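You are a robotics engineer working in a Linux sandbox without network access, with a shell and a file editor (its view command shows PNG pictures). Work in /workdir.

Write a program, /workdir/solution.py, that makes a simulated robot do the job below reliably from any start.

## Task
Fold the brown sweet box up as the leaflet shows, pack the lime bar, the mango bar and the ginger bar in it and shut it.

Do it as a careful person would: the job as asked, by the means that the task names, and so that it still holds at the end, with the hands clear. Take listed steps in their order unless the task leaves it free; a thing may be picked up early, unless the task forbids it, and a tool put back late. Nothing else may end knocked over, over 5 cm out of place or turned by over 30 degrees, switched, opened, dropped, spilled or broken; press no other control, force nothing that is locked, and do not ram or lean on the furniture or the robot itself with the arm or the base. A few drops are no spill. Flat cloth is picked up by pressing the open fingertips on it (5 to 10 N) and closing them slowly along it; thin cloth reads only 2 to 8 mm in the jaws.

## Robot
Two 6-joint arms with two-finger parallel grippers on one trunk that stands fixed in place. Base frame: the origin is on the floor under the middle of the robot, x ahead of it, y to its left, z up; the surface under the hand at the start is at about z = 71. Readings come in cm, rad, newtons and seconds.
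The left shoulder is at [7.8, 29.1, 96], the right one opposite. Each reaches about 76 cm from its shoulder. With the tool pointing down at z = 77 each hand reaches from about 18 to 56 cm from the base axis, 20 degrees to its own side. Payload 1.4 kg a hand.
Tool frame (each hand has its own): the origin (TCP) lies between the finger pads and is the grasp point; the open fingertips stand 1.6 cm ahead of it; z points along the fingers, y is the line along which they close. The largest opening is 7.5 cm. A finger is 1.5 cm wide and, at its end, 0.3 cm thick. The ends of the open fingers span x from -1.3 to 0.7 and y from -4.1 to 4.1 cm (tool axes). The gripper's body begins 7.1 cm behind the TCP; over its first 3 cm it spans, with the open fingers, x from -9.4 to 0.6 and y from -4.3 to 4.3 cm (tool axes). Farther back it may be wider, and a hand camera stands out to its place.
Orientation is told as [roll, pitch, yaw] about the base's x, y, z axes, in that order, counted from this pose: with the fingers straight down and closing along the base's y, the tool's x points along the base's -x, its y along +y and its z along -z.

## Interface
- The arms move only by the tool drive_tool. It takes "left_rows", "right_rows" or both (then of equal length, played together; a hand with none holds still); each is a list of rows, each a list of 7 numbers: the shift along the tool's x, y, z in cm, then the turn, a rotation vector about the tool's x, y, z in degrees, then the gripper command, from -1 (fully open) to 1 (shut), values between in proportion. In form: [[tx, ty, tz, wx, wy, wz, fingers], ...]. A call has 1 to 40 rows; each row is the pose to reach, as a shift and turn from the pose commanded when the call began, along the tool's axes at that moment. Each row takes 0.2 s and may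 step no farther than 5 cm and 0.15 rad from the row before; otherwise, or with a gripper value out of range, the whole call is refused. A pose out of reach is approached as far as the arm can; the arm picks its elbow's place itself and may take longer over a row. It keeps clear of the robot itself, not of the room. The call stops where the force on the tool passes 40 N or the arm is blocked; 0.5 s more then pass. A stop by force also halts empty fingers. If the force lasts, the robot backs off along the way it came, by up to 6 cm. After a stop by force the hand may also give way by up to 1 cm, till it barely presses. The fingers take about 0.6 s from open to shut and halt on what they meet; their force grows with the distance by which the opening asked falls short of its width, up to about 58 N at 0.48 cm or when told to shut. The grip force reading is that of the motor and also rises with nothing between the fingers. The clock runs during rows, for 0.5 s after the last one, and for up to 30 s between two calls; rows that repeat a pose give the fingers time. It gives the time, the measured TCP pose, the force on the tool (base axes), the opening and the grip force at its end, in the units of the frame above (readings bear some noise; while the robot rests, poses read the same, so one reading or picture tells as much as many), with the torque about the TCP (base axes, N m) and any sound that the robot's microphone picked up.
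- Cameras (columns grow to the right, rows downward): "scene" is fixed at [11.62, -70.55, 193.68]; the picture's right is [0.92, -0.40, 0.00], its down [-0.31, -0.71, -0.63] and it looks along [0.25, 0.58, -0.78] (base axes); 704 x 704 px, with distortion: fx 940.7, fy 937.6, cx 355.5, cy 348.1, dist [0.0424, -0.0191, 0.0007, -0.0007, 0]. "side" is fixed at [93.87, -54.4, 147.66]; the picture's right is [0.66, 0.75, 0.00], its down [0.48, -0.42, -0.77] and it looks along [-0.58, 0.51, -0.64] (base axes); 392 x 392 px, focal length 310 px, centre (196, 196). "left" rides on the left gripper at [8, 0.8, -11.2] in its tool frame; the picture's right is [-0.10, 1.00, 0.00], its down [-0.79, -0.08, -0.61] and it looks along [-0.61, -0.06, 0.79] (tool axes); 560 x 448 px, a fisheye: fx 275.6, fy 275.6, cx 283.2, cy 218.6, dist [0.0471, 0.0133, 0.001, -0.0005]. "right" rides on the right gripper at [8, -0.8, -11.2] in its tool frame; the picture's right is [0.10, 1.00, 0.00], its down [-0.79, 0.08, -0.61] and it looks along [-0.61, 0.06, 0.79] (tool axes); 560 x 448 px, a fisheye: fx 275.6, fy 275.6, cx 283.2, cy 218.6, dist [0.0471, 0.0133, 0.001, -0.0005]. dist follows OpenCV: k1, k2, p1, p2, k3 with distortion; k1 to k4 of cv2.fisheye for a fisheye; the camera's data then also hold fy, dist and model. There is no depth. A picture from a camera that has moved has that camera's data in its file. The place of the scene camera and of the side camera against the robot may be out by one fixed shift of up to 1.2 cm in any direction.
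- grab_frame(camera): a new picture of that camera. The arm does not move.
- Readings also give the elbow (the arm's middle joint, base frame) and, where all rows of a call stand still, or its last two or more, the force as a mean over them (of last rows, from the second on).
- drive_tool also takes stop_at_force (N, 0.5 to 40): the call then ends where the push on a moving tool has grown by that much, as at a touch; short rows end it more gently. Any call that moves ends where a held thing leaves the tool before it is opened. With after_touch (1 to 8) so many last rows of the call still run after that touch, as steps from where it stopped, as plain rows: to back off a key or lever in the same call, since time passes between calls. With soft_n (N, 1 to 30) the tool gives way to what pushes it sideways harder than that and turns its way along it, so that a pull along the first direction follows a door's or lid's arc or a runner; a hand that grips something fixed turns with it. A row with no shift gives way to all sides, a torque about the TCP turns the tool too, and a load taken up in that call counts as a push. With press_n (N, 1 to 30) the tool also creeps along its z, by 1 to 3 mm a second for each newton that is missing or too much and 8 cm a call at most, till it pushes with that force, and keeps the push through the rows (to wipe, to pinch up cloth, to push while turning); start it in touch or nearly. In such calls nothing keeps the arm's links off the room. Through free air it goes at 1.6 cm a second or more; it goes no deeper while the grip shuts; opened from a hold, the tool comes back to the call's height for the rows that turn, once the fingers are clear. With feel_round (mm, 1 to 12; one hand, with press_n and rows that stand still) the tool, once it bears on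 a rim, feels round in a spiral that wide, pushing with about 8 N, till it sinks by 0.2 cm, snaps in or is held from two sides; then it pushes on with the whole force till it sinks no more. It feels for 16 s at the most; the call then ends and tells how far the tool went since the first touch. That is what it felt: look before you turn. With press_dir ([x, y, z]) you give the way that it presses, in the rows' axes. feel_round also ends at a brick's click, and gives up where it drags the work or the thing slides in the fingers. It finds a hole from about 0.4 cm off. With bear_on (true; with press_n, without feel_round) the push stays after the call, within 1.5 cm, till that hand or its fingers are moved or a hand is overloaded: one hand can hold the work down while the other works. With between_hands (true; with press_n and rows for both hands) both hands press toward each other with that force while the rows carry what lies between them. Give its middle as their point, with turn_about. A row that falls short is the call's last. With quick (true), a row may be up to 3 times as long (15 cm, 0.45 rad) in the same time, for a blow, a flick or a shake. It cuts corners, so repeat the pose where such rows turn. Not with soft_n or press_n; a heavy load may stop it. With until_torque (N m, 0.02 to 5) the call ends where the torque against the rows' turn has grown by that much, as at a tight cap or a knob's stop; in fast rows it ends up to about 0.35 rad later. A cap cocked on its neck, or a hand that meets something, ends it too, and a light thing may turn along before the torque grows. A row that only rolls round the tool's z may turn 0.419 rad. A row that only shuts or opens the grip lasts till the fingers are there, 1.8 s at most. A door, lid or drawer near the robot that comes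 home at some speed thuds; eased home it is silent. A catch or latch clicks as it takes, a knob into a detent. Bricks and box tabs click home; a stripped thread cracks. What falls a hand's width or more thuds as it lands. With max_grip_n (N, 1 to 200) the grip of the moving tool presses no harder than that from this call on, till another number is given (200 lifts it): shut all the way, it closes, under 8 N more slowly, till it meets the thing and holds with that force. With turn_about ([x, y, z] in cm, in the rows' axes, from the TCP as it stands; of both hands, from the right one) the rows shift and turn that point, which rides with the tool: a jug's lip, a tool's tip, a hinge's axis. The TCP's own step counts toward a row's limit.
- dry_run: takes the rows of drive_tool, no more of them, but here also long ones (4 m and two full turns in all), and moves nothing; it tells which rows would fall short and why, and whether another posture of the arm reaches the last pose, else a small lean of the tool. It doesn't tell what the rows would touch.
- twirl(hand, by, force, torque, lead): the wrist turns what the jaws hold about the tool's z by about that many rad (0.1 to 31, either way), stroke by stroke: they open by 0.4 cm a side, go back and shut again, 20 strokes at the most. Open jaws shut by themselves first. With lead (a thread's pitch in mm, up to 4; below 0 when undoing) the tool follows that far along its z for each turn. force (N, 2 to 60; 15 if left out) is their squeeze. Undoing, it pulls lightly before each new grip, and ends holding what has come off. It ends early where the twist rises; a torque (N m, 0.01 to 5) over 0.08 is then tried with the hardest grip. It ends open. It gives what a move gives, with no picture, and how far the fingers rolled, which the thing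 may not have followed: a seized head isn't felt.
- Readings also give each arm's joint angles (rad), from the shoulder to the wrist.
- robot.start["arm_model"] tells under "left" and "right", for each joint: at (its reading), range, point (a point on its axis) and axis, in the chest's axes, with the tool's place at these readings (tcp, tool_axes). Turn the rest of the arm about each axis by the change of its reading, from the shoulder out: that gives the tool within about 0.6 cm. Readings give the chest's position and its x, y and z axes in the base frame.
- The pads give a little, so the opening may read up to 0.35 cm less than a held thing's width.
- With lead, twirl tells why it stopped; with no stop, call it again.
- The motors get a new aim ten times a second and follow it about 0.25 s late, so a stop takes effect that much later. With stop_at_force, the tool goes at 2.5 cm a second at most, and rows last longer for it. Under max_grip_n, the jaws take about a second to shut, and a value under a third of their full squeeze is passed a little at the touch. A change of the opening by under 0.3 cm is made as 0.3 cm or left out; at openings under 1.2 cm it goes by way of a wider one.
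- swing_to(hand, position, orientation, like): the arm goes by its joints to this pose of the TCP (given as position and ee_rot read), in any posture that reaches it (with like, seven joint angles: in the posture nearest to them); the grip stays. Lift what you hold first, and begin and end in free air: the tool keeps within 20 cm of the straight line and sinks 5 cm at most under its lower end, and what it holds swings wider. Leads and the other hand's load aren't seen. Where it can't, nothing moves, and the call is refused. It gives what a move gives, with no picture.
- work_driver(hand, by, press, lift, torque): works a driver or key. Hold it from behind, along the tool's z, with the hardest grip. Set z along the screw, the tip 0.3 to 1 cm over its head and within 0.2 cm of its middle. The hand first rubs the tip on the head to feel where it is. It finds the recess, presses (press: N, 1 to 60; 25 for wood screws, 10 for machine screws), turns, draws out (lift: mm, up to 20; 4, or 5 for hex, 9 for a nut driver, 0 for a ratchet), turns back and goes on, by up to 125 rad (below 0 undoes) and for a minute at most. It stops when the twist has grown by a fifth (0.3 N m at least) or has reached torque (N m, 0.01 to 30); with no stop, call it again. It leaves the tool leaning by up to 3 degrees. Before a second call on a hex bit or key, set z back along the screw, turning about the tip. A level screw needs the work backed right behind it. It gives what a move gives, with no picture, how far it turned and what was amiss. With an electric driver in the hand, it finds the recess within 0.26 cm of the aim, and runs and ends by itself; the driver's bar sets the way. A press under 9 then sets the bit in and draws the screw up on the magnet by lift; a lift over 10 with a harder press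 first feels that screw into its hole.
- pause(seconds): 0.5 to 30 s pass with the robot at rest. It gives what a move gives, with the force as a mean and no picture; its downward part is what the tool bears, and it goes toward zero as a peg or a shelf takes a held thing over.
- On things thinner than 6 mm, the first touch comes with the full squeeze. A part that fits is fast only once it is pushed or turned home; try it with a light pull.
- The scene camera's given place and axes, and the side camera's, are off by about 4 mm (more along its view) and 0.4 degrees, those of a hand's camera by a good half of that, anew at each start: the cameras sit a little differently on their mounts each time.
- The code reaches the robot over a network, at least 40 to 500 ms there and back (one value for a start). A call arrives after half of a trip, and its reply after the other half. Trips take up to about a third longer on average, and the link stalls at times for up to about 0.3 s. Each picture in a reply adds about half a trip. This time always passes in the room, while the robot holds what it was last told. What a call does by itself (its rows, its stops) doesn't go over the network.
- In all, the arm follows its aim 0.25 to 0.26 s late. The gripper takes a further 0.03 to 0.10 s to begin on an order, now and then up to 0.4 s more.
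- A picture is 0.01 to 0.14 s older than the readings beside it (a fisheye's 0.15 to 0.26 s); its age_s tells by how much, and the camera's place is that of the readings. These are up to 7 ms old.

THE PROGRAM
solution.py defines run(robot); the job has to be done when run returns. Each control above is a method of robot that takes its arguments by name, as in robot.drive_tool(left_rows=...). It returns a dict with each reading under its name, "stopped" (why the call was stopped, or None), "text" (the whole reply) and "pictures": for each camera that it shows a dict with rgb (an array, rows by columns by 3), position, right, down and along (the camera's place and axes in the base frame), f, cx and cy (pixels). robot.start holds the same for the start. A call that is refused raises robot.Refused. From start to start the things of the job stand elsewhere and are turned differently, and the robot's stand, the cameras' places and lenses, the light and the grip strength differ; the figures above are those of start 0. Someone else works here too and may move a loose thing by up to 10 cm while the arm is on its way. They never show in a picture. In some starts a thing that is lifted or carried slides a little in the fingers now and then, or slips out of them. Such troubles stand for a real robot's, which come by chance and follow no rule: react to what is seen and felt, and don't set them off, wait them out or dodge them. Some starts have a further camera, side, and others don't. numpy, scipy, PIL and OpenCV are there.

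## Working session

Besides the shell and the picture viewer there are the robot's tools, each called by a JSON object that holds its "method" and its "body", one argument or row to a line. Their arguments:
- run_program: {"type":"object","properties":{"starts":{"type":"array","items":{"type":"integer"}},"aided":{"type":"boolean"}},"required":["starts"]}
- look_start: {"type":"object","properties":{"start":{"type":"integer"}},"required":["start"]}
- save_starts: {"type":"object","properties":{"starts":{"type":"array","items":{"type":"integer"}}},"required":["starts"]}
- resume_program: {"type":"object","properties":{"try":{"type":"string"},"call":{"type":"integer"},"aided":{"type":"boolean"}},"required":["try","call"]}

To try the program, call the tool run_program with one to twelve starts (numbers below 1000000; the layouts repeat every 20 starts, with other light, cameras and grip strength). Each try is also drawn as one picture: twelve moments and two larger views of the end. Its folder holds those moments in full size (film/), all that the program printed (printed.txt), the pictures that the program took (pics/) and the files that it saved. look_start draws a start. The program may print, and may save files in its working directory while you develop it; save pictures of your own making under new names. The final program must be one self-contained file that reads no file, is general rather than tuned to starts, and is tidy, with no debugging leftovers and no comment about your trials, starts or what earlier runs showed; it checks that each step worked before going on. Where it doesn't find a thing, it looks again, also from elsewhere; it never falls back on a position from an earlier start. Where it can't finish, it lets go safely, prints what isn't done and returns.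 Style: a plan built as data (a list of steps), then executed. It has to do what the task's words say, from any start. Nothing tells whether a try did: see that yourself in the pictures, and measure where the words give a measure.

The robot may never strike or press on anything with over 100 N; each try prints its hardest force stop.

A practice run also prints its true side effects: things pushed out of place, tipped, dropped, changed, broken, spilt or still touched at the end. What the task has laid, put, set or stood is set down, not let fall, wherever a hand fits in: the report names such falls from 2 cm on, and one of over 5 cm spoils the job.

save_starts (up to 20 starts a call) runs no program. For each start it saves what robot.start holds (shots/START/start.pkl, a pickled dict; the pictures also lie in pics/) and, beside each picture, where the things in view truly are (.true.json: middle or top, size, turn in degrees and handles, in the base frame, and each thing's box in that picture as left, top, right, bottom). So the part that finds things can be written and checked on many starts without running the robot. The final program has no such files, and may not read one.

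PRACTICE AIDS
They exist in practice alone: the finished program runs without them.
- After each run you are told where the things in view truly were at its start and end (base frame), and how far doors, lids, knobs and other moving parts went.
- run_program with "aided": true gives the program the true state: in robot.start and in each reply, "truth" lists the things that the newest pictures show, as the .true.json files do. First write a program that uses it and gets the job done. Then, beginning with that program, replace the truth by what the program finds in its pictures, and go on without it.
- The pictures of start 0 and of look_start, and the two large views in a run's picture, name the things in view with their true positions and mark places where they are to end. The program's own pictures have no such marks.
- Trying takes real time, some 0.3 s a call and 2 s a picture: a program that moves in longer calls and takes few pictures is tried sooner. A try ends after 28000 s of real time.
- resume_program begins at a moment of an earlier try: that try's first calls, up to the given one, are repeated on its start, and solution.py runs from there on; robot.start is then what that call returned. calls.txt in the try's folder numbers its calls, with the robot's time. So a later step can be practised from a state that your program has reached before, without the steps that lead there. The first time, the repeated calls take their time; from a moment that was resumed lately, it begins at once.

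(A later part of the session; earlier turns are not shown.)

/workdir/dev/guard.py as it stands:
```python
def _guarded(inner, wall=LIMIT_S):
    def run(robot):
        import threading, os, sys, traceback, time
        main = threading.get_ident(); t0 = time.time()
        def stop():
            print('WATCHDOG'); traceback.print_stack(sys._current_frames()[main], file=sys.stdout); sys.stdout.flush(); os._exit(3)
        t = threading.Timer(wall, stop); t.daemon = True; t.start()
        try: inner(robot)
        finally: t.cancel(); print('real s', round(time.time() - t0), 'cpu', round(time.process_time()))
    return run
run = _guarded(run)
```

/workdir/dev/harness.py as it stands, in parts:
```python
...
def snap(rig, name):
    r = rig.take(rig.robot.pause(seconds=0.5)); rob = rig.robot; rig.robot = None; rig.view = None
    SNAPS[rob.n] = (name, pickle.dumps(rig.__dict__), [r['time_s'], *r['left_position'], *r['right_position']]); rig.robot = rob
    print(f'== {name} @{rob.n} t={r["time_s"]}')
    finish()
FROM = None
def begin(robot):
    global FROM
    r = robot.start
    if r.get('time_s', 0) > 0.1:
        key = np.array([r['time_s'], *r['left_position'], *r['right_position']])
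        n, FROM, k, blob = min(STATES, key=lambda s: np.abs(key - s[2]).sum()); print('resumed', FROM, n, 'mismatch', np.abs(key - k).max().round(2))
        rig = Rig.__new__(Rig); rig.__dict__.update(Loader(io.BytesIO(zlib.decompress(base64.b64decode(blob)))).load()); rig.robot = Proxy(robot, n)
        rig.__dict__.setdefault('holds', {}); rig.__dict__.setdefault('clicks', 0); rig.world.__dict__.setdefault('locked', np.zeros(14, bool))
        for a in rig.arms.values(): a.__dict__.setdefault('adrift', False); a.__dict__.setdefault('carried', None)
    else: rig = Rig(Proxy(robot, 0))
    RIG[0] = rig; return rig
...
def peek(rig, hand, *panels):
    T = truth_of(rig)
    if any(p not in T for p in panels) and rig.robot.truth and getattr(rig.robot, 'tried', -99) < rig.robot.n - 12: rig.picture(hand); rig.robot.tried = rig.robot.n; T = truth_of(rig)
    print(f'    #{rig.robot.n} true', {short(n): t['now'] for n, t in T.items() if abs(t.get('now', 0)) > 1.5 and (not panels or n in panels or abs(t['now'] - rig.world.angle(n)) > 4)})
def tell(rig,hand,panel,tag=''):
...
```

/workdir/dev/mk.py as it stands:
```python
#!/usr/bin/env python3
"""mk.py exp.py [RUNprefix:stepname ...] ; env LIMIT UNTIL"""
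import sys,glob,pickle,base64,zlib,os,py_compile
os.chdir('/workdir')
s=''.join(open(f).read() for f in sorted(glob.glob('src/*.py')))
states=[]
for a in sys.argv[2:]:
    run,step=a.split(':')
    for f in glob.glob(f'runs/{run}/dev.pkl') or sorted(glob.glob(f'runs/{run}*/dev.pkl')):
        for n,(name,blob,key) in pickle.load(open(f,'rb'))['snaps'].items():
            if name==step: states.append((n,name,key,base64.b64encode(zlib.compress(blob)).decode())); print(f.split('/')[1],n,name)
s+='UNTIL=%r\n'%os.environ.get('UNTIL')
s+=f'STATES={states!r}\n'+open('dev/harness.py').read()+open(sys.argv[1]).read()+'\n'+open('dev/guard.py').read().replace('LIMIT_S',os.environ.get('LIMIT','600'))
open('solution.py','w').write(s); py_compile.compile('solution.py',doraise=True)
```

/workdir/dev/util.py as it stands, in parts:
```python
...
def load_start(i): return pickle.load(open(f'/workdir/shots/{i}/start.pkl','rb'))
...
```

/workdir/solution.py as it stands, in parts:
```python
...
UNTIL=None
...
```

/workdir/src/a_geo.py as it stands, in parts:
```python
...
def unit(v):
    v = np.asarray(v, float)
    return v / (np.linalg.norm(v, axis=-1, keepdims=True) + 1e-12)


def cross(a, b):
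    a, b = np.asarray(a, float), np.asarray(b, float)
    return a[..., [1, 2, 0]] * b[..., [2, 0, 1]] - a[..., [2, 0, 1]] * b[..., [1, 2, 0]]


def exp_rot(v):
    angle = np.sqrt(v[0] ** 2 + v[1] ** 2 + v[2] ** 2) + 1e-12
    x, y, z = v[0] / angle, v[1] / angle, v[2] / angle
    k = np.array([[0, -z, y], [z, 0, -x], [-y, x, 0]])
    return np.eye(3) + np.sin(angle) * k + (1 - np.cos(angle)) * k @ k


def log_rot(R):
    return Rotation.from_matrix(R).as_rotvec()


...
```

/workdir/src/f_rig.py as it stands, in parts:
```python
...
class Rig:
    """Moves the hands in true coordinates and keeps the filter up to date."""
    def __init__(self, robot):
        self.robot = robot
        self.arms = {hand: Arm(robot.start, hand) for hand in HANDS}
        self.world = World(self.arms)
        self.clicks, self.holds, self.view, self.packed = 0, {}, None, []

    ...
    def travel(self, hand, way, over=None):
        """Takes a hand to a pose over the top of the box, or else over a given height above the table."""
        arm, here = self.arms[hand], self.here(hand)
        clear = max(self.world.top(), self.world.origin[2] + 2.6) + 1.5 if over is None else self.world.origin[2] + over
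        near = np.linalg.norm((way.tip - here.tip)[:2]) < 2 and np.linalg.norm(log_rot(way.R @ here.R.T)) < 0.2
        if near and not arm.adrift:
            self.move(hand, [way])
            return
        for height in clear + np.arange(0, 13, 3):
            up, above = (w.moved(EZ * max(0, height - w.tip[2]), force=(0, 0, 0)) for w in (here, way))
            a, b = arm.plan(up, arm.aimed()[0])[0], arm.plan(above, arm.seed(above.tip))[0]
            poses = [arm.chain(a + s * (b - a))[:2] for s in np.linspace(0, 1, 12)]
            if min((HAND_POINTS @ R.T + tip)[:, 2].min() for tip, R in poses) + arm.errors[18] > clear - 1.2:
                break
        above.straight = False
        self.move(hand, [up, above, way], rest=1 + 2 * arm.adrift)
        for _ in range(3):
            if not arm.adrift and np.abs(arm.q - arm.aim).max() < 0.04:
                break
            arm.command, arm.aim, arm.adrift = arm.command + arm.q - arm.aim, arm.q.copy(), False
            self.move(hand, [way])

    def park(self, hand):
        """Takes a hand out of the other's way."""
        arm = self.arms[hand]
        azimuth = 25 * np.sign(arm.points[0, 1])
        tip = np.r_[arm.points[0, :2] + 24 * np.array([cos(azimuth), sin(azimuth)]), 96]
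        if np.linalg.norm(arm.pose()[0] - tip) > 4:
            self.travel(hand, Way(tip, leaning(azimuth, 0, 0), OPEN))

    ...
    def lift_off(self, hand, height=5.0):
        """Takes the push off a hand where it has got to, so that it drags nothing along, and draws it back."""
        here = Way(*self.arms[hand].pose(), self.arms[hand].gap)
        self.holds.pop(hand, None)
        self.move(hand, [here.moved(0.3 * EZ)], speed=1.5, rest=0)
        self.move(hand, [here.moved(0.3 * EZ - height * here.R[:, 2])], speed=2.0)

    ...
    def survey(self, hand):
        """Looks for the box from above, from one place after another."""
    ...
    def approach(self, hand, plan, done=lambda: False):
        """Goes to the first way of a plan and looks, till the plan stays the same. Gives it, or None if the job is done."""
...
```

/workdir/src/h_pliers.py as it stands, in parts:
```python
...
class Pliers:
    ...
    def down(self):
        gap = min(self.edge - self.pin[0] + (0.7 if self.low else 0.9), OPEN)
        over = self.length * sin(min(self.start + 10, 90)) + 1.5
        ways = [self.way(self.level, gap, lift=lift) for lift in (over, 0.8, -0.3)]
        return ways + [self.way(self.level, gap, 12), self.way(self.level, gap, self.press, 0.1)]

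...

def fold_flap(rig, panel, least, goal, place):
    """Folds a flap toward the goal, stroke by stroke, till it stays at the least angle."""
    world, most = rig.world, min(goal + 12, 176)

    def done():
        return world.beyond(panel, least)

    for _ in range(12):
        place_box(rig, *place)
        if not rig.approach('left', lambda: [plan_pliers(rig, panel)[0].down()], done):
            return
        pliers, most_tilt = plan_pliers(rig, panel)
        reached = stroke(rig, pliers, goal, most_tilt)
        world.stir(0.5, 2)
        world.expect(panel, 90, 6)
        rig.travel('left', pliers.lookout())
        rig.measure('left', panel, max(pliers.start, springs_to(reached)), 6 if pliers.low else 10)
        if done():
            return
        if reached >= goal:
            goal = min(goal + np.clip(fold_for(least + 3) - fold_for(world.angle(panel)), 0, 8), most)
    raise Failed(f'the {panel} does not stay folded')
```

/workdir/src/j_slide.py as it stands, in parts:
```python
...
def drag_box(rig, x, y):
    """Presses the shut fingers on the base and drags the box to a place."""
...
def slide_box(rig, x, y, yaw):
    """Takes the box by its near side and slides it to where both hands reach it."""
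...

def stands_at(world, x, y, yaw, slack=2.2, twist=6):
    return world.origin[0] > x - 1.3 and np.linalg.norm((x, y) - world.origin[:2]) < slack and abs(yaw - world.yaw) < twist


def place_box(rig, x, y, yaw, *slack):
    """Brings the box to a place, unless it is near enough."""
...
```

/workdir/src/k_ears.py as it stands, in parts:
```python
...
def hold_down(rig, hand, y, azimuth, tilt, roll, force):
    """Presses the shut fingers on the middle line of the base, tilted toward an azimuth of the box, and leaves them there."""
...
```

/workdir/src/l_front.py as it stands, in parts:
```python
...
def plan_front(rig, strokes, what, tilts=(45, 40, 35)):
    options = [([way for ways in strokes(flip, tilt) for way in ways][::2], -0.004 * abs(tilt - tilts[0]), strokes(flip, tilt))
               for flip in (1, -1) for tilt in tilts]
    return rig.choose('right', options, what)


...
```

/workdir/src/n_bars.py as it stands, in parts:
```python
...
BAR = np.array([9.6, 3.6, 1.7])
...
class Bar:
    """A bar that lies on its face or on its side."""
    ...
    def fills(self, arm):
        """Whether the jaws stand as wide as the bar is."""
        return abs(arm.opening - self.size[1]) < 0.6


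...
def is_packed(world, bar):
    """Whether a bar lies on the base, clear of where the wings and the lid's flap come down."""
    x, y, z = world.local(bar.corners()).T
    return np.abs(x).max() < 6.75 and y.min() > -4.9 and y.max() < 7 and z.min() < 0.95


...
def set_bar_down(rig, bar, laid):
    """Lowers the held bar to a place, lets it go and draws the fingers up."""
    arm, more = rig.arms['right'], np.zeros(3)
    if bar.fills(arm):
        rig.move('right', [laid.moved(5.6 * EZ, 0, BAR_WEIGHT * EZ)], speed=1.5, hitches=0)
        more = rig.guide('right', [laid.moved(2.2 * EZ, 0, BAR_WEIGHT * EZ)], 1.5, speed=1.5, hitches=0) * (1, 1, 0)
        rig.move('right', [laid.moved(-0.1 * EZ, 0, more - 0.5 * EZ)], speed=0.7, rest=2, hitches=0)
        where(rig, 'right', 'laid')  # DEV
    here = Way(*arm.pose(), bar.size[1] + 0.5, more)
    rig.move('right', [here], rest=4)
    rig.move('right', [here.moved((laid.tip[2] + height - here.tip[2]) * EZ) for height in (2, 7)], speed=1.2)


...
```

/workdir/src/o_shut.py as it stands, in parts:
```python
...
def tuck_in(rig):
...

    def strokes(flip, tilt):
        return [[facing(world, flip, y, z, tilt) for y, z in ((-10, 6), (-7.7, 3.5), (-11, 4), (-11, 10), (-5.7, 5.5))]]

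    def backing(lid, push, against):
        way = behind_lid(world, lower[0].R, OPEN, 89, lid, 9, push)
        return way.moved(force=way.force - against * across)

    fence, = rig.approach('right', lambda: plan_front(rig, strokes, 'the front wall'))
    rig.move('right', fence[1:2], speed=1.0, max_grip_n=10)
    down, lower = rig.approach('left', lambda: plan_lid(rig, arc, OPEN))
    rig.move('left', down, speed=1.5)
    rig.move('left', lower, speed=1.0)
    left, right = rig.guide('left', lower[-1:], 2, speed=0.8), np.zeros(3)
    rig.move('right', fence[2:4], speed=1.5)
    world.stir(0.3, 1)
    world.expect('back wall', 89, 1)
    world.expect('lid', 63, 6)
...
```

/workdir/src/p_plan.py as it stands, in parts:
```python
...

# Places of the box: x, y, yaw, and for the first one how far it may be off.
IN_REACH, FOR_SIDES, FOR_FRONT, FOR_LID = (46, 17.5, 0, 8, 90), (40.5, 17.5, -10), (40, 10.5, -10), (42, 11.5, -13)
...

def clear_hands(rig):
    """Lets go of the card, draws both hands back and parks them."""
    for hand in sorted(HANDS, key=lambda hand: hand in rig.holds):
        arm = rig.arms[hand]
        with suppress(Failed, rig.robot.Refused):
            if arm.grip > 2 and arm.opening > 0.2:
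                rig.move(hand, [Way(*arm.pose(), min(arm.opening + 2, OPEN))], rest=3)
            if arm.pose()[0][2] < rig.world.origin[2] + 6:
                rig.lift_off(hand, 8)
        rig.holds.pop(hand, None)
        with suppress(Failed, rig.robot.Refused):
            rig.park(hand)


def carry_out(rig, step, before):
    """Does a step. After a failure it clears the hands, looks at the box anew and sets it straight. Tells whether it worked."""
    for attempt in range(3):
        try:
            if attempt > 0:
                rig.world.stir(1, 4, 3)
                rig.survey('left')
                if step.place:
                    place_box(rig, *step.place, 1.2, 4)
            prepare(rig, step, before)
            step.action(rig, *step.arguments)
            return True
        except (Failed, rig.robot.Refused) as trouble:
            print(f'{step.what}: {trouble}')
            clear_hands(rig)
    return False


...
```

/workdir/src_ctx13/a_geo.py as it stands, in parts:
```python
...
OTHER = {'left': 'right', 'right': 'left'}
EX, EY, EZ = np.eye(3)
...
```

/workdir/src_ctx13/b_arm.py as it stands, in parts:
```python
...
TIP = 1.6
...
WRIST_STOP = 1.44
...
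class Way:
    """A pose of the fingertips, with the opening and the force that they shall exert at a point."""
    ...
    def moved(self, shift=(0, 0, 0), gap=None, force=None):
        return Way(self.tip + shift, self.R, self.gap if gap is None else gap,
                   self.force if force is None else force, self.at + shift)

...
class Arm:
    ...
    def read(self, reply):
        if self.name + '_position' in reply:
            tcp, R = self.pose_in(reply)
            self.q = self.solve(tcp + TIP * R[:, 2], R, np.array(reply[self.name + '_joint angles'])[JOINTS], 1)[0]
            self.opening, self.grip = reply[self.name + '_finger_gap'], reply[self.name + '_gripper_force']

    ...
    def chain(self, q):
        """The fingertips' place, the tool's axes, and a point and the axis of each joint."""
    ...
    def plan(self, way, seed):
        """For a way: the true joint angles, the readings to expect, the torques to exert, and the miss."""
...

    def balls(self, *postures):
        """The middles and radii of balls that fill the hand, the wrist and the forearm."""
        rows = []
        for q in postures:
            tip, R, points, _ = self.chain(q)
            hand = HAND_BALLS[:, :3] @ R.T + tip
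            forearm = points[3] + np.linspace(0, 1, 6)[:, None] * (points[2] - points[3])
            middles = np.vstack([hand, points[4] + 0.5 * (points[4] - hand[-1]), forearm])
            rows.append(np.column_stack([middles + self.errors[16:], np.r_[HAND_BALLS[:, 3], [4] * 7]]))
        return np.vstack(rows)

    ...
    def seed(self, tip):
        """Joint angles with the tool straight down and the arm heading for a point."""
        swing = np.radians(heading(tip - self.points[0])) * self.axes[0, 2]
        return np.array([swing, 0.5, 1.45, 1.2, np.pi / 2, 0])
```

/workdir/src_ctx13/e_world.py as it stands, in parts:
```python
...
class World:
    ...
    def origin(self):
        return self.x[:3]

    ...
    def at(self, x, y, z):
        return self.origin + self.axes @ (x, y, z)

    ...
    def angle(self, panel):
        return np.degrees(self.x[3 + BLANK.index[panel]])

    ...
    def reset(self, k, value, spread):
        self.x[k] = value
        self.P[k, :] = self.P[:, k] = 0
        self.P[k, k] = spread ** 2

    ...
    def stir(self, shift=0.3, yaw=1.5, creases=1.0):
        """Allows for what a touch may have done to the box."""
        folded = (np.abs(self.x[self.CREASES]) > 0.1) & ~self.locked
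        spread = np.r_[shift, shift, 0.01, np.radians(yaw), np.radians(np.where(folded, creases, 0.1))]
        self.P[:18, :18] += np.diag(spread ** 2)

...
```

```bash
cd /workdir && python3 - <<'EOF'
def sub(f,a,b):
    s=open(f).read(); assert s.count(a)==1,(f,a,s.count(a)); open(f,'w').write(s.replace(a,b))
sub('src/n_bars.py',"""hitches=0) * (1, 1, 0)
        rig.move""","""hitches=0) * (1, 1, 0)
    if bar.fills(arm):
        rig.move""")
sub('src/n_bars.py',"y.min() > -4.9","y.min() > -5.3")
sub('dev/harness.py',"(not panels or n in panels or abs(t['now'] - rig.world.angle(n)) > 4)","(n in panels or abs(t['now'] - rig.world.angle(n)) > 4)")
sub('dev/harness.py',"rig.__dict__.setdefault('holds', {});","rig.__dict__.setdefault('holds', {}); rig.__dict__.setdefault('packed', []);")
EOF
cat > dev/x3.py <<'EOF'
NAMES='find side far iw surv lbe rbe lfe rfe up lift raise roll rwing lwing flap liftlid back lime mango ginger shut'.split()
assert len(NAMES)==len(PLAN)
def main(rig):
    for k in range(NAMES.index(FROM) if FROM else 0,len(PLAN)):
        snap(rig,NAMES[k])
        if NAMES[k]==UNTIL: return
        if not carry_out(rig,PLAN[k],PLAN[k-1]): print('GAVE UP at',NAMES[k]); return
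    clear_hands(rig); snap(rig,'done')
EOF
cat > dev/t31.py <<'EOF'
# dry run of the whole plan: real Rig.move/track against a perfect kinematic robot, looks are faked
exec(open('/workdir/dev/lib.py').read())
def where(*a): pass
peek=tell=where
def truth_of(r): return {}
class R0:
    class Refused(Exception): pass
    def __init__(s,st): s.start=load_start(st); s.n=0; s.t=0
    def pause(s,seconds): s.t+=seconds; return {}
def dry(st,x,y,yaw,noise=0):
    rig=Rig(R0(st)); w=rig.world; w.x[:4]=x,y,73.15,np.radians(yaw); w.placed=True; rig.misfit=0
    def send(arm,rows,options):
        rig.robot.n+=1; rig.robot.t+=0.2*len(rows)+0.7
        last=arm.chain(arm.command)[:2]
        for r in rows:
            p=arm.chain(r[0])[:2]
            assert np.linalg.norm(p[0]-TIP*p[1][:,2]-last[0]+TIP*last[1][:,2])<5 and np.linalg.norm(log_rot(p[1]@last[1].T))<0.15
            last=p
        arm.command,arm.gap,arm.aim,arm.load=rows[-1]; arm.q=arm.aim.copy(); arm.opening=max(arm.gap,rig.width if arm.name=='right' else 0); arm.grip=20 if arm.gap<5 else 0
        if options.get('max_grip_n')==30 and arm.gap==1.8: rig.clicks+=2
        return {'stopped':None}
    rig.send=send; rig.width=0
    def look(h):
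        rig.robot.t+=1
        for k in range(4,18): w.reset(k,w.x[k],0.01)
        return True
    rig.look=look
    bars={n:Bar((x,-11,74.7),-91,BAR) for n,x in (('lime',42),('mango',50),('ginger',58))}
    globals()['find_bar']=lambda r,n: bars[n]
    def lb(r,bar,grasp,x): LB(r,bar,grasp,x); bar.middle=w.at(x,0.9,1); bar.yaw=w.yaw+90
    globals()['lay_bar']=lb
    for k,step in enumerate(PLAN[1:],1):
        rig.width=1.0 if step.action is latch_front else 3.6 if step.action is pack_bar else 0
        t=rig.robot.t; ok=carry_out(rig,step,PLAN[k-1])
        print(f'{step.what} {ok} {rig.robot.t-t:.0f}s box {w.origin[:2].round(1)} {w.yaw:.0f}')
        if not ok: break
    clear_hands(rig); print(rig.robot.n,rig.robot.t)
LB=lay_bar
import builtins
_p=print
def print(*a,**k):
    if not str(a[0]).startswith('  '): _p(*a,**k)
if __name__=='__main__': dry(1,48,18,-6)
EOF
timeout 900 python3 dev/t31.py 2>&1 | tail -40
```

```text
fold the left side up: the left side does not stay folded
fold the left side up: the left side does not stay folded
fold the left side up: the left side does not stay folded
fold the left side up False 1202s box [48. 18.] -6
511 1201.6999999999985
```

```bash
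cd /workdir && sed -i 's/^LB=lay_bar/LB=lay_bar; PRY=pry\ndef pry(r,p,goal,t): return min(goal,PRY(r,p,goal,t)+20)/' dev/t31.py && timeout 900 python3 dev/t31.py 2>&1 | tail -40
```

```text
fold the left side up True 116s box [48. 18.] -6
fold the right side up True 131s box [40.5 17.5] -10
start the crease of the inner wall True 39s box [40.5 17.5] -10
look with the right hand True 11s box [40.5 17.5] -10
fold the left back ear in True 31s box [40.5 17.5] -10
fold the right back ear in True 19s box [40.5 17.5] -10
fold the left front ear in True 48s box [40.5 17.5] -10
fold the right front ear in True 21s box [40.5 17.5] -10
crease the inner wall True 20s box [40.5 17.5] -10
crease the front wall True 25s box [40.5 17.5] -10
fold the front wall up True 22s box [40.5 17.5] -10
roll the front wall into its slots True 125s box [40.  10.5] -10
fold the right wing in True 133s box [42.  11.5] -13
fold the left wing in True 113s box [42.  11.5] -13
fold the flap of the lid in True 108s box [42.  11.5] -13
crease the back wall True 43s box [42.  11.5] -13
fold the back wall up True 27s box [42.  11.5] -13
20
pack the lime bar True 35s box [42.  11.5] -13
20
pack the mango bar True 24s box [42.  11.5] -13
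20
pack the ginger bar True 25s box [42.  11.5] -13
shut the box: the right hand cannot reach [38. 13. 95.]
shut the box True 94s box [42.  11.5] -13
445 1214.099999999999
```

```bash
cd /workdir && python3 - <<'EOF'
def sub(f,a,b):
    s=open(f).read(); assert s.count(a)==1,(f,a,s.count(a)); open(f,'w').write(s.replace(a,b))
sub('src/b_arm.py','''    def balls(self, *postures):''','''    def within_reach(self, way):
        """A way, drawn toward the shoulder where the arm would have to stretch out for it."""
        for _ in range(10):
            if self.plan(way, self.seed(way.tip))[0][2] > 0.45:
                break
            way = way.moved(1.5 * unit((self.points[0] - way.tip) * (1, 1, 0)))
        return way

    def balls(self, *postures):''')
sub('src/f_rig.py',"(w.moved(EZ * max(0, height - w.tip[2]), force=(0, 0, 0)) for w in (here, way))","(arm.within_reach(w.moved(EZ * max(0, height - w.tip[2]), force=(0, 0, 0))) for w in (here, way))")
sub('src/o_shut.py',"""    fence, = rig.approach('right', lambda: plan_front(rig, strokes, 'the front wall'))
""","""    rig.travel('right', plan_front(rig, strokes, 'the front wall')[0][0], over=8)
    fence, = rig.approach('right', lambda: plan_front(rig, strokes, 'the front wall'))
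""")
EOF
cat > dev/t32.py <<'EOF'
__name__='x'
exec(open('/workdir/dev/t31.py').read())
PL0=list(PLAN)
def off(dx,dy,dyaw):
    # the box ends up off its place by this much after each slide
    def sb(rig,x,y,yaw):
        rig.world.x[[0,1,3]]=x+dx,y+dy,np.radians(yaw+dyaw)
    def pb(rig,x,y,yaw,*slack):
        if slack==(1.2,4): rig.world.x[[0,1,3]]=x,y,np.radians(yaw); rig.exact=(x,y,yaw)
        elif not slack and getattr(rig,'exact',None)!=(x,y,yaw): sb(rig,x,y,yaw)
    globals()['place_box']=pb
def print(*a,**k):
    if ':' in str(a[0]) or 'False' in str(a[0]): _p('    ',*a,**k)
for d in ((0,0,0),(2,0,0),(-1.2,1.5,5),(-1.2,-1.5,-5),(1.5,1.5,-5),(1.5,1.5,5),(1.5,-1.5,5),(1.5,-1.5,-5))[int(sys.argv[1])::2]:
    _p(d); off(*d); dry(1,48,18,-6)
EOF
(timeout 550 python3 dev/t32.py 0 > /tmp/a0.txt 2>&1 &  timeout 550 python3 dev/t32.py 1 > /tmp/a1.txt 2>&1; wait); cat /tmp/a0.txt /tmp/a1.txt
```

```text
(0, 0, 0)
(-1.2, 1.5, 5)
     pack the lime bar: the left hand cannot reach [41. 38. 96.]
     pack the lime bar: the left hand cannot reach [41. 38. 96.]
     pack the lime bar: the left hand cannot reach [42. 39. 93.]
     pack the lime bar False 14s box [40.8 13. ] -8
(1.5, 1.5, -5)
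     fold the right wing in: the left hand cannot reach the right lid wing
     fold the right wing in: the left hand cannot reach the right lid wing
     fold the right wing in: the left hand cannot reach the right lid wing
     fold the right wing in False 18s box [43.5 13. ] -18
(1.5, -1.5, 5)
     pack the lime bar: the left hand cannot reach [43. 36. 96.]
     pack the lime bar: the left hand cannot reach [47. 36. 90.]
     pack the lime bar: the left hand cannot reach [47. 36. 93.]
     pack the lime bar False 14s box [43.5 10. ] -8
(2, 0, 0)
     pack the lime bar: the left hand cannot reach [48. 37. 95.]
     pack the lime bar: the left hand cannot reach [45. 42. 93.]
     pack the lime bar: the left hand cannot reach [45. 42. 93.]
     pack the lime bar False 14s box [44.  11.5] -13
(-1.2, -1.5, -5)
     pack the lime bar: the left hand cannot reach [48. 35. 95.]
     pack the lime bar: the left hand cannot reach [46. 41. 90.]
     pack the lime bar: the left hand cannot reach [46. 41. 90.]
     pack the lime bar False 14s box [40.8 10. ] -18
(1.5, 1.5, 5)
     shut the box: the left hand cannot reach [46. 36. 95.]
(1.5, -1.5, -5)
     fold the right wing in: the left hand cannot reach the right lid wing
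     fold the right wing in: the left hand cannot reach the right lid wing
     fold the right wing in: the left hand cannot reach the right lid wing
     fold the right wing in False 20s box [43.5 10. ] -18
```

```bash
cd /workdir && python3 - <<'EOF'
def sub(f,a,b):
    s=open(f).read(); assert s.count(a)==1,(f,a,s.count(a)); open(f,'w').write(s.replace(a,b))
s=open('src/b_arm.py').read()
a=s.index('    def within_reach'); b=s.index('    def balls(')
s=s[:a]+'''    def within_reach(self, way):
        """A way, drawn toward the shoulder or made more upright as far as the joints need it."""
        for _ in range(12):
            true, aim, _, miss = self.plan(way, self.seed(way.tip))
            if true[2] < 0.45:
                way = way.moved(1.5 * unit((self.points[0] - way.tip) * (1, 1, 0)))
            elif miss > 0.1 or true[3] > WRIST_STOP or np.minimum(aim - self.range[:, 0], self.range[:, 1] - aim)[:5].min() < 0.02:
                way = Way(way.tip, exp_rot(0.12 * cross(way.R[:, 2], -EZ)) @ way.R, way.gap)
            else:
                break
        return way

'''+s[b:]
open('src/b_arm.py','w').write(s)
s=open('src/j_slide.py').read()
s=s[:s.index('def stands_at')]+'''def place_box(rig):
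    """Brings the box to the place where it is wanted, unless it is near enough."""
    world, (x, y, yaw, slack, twist) = rig.world, rig.place
    if world.origin[0] > x - 1.3 and np.linalg.norm((x, y) - world.origin[:2]) < slack and abs(yaw - world.yaw) < twist:
        return
    rig.park('right')
    if world.angle('left side') > 65:
        slide_box(rig, x, y, yaw)
    else:
        drag_box(rig, x, y)
'''
open('src/j_slide.py','w').write(s)
sub('src/h_pliers.py','def fold_flap(rig, panel, least, goal, place):','def fold_flap(rig, panel, least, goal):')
sub('src/h_pliers.py','place_box(rig, *place)','place_box(rig)')
sub('src/f_rig.py',"self.clicks, self.holds, self.view, self.packed = 0, {}, None, []","self.clicks, self.holds, self.view, self.place, self.packed = 0, {}, None, None, []")
s=open('src/p_plan.py').read()
a=s.index('# Places of the box'); b=s.index('def clear_hands')
s=s[:a]+'''Place = namedtuple('Place', 'x y yaw slack twist', defaults=(2.2, 6))
Hold = namedtuple('Hold', 'y azimuth tilt roll force')
Step = namedtuple('Step', 'what hand action arguments place hold', defaults=((), None, None))

IN_REACH, FOR_SIDES, FOR_FRONT, FOR_LID = Place(46, 17.5, 0, 8, 90), Place(40.5, 17.5, -10), Place(40, 10.5, -10), Place(42, 11.5, -13)
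FROM_FRONT, BY_MIDDLE = Hold(-2.5, 75, 36, 90, 14), Hold(1, 75, 36, 90, 14)
FROM_BEHIND, FAR_BEHIND = Hold(2.5, -90, 33, 180, 20), Hold(4.2, -90, 38, 180, 14)

# Each step: the hand that works, where the box has to stand for it, and how the other hand holds its base down.
PLAN = [
    Step('find the blank', 'left', find_box),
    Step('fold the left side up', 'left', fold_flap, ('left side', 77, 141), IN_REACH),
    Step('fold the right side up', 'left', fold_flap, ('right side', 77, 141), FOR_SIDES),
    Step('start the crease of the inner wall', 'left', fold_flap, ('inner wall', 25, 59), FOR_SIDES),
    Step('look with the right hand', 'right', Rig.survey, ('right',), FOR_SIDES),
    Step('fold the left back ear in', 'left', fold_ear, ('left', 'left back ear'), FOR_SIDES, FROM_FRONT),
    Step('fold the right back ear in', 'left', fold_ear, ('left', 'right back ear'), FOR_SIDES, FROM_FRONT),
    Step('fold the left front ear in', 'right', fold_ear, ('right', 'left front ear'), FOR_SIDES, FROM_BEHIND),
    Step('fold the right front ear in', 'right', fold_ear, ('right', 'right front ear'), FOR_SIDES, FROM_BEHIND),
    Step('crease the inner wall', 'right', crease_inner_wall, (), FOR_SIDES, FROM_BEHIND),
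    Step('crease the front wall', 'right', crease_front_wall, (), FOR_SIDES, FROM_BEHIND),
    Step('fold the front wall up', 'right', raise_front, (), FOR_SIDES, FROM_BEHIND),
    Step('roll the front wall into its slots', 'right', latch_front, (), FOR_FRONT, FAR_BEHIND),
    Step('fold the right wing in', 'left', fold_flap, ('right lid wing', 85, 166), FOR_FRONT),
    Step('fold the left wing in', 'left', fold_flap, ('left lid wing', 85, 166), FOR_LID),
    Step('fold the flap of the lid in', 'left', fold_flap, ('lid flap', 54, 113), FOR_LID),
    Step('crease the back wall', 'left', lift_lid, (), FOR_LID, BY_MIDDLE),
    Step('fold the back wall up', 'left', raise_back, (), FOR_LID, BY_MIDDLE),
    Step('pack the lime bar', 'right', pack_bar, ('lime', 4.4), FOR_LID),
    Step('pack the mango bar', 'right', pack_bar, ('mango', 0), FOR_LID),
    Step('pack the ginger bar', 'right', pack_bar, ('ginger', -4.4), FOR_LID),
    Step('shut the box', 'right', shut_box, (), FOR_LID),
]


def prepare(rig, step, before):
    """Brings the box to its place for a step, and the idle hand to its post."""
    idle = OTHER[step.hand]
    if rig.holds and step.hold == before.hold:
        return
    for holder in list(rig.holds):
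        rig.park(OTHER[holder])
        rig.lift_off(holder, 9)
    if rig.place:
        place_box(rig)
    if step.hold:
        rig.park(step.hand)
        hold_down(rig, idle, *step.hold)
    else:
        rig.park(idle)


'''+s[b:]
s=s.replace('''    for attempt in range(3):
        try:
            if attempt > 0:
                rig.world.stir(1, 4, 3)
                rig.survey('left')
                if step.place:
                    place_box(rig, *step.place, 1.2, 4)
''','''    rig.place = step.place
    for attempt in range(3):
        try:
            if attempt > 0:
                rig.world.stir(1, 4, 3)
                rig.survey('left')
                rig.place = step.place and step.place._replace(slack=0.6 * step.place.slack, twist=0.7 * step.place.twist)
''')
open('src/p_plan.py','w').write(s)
s=open('dev/t32.py').read()
a=s.index('    def pb('); b=s.index("    globals()['place_box']")
s=s[:a]+'''    def pb(rig):
        x,y,yaw,slack,_=rig.place
        if slack<2: rig.world.x[[0,1,3]]=x,y,np.radians(yaw)
        elif slack<3: sb(rig,x,y,yaw)
'''+s[b:]
open('dev/t32.py','w').write(s)
EOF
(timeout 550 python3 dev/t32.py 0 > /tmp/a0.txt 2>&1 &  timeout 550 python3 dev/t32.py 1 > /tmp/a1.txt 2>&1; wait); cat /tmp/a0.txt /tmp/a1.txt
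```

```text
(0, 0, 0)
(-1.2, 1.5, 5)
(1.5, 1.5, -5)
(1.5, -1.5, 5)
(2, 0, 0)
(-1.2, -1.5, -5)
(1.5, 1.5, 5)
(1.5, -1.5, -5)
```

```bash
cd /workdir && sed -i "s/print('WATCHDOG'); traceback/print('WATCHDOG'); finish(); traceback/" dev/guard.py && cat > dev/sum.py <<'EOF'
#!/usr/bin/env python3
"""sum.py RUN : one block per try: seconds per step, troubles"""
import sys,glob,re,os
for d in sorted(glob.glob(f'/workdir/runs/{sys.argv[1]}*'),key=lambda d:(d.split('_start')[0],int(d.split('start')[1]))):
    if not os.path.exists(d+'/out.txt'): continue
    L=open(d+'/out.txt').read().splitlines(); out=[]; last=None; tr=[]; k=dict(W=0,N=0,S=0,R=0)
    def flush(t):
        if last: out.append(f"{last[0]} {t-last[1]:.0f}"+''.join(f' {a}{n}' for a,n in k.items() if n))
    for l in L:
        m=re.match(r'== (\w+) @(\d+) t=([\d.]+)',l)
        if m: flush(float(m[3])); last=(m[1],float(m[3])); k=dict(W=0,N=0,S=0,R=0)
        elif not l.startswith(' ') and not re.match(r'[\d.]+$|resumed',l): tr.append(f'[{last and last[0]}] '+l.split(': ',1)[-1][:70])
        k['W']+='WIDE' in l; k['N']+='NOT SEEN' in l; k['S']+='STOP' in l and 'left the tool' not in l; k['R']+='out of reach' in l
    out.append(f'>{last[0]} t={last[1]:.0f}'+''.join(f' {a}{n}' for a,n in k.items() if n))
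    p=open(d+'/printed.txt').read() if os.path.exists(d+'/printed.txt') else ''
    print(os.path.basename(d),', '.join(out),*re.findall(r'real s \d+|WATCHDOG',p)); 
    for t in tr[:8]: print('     ',t)
EOF
chmod +x dev/sum.py; LIMIT=3500 dev/mk.py dev/x3.py
```

```text
(no output)
```

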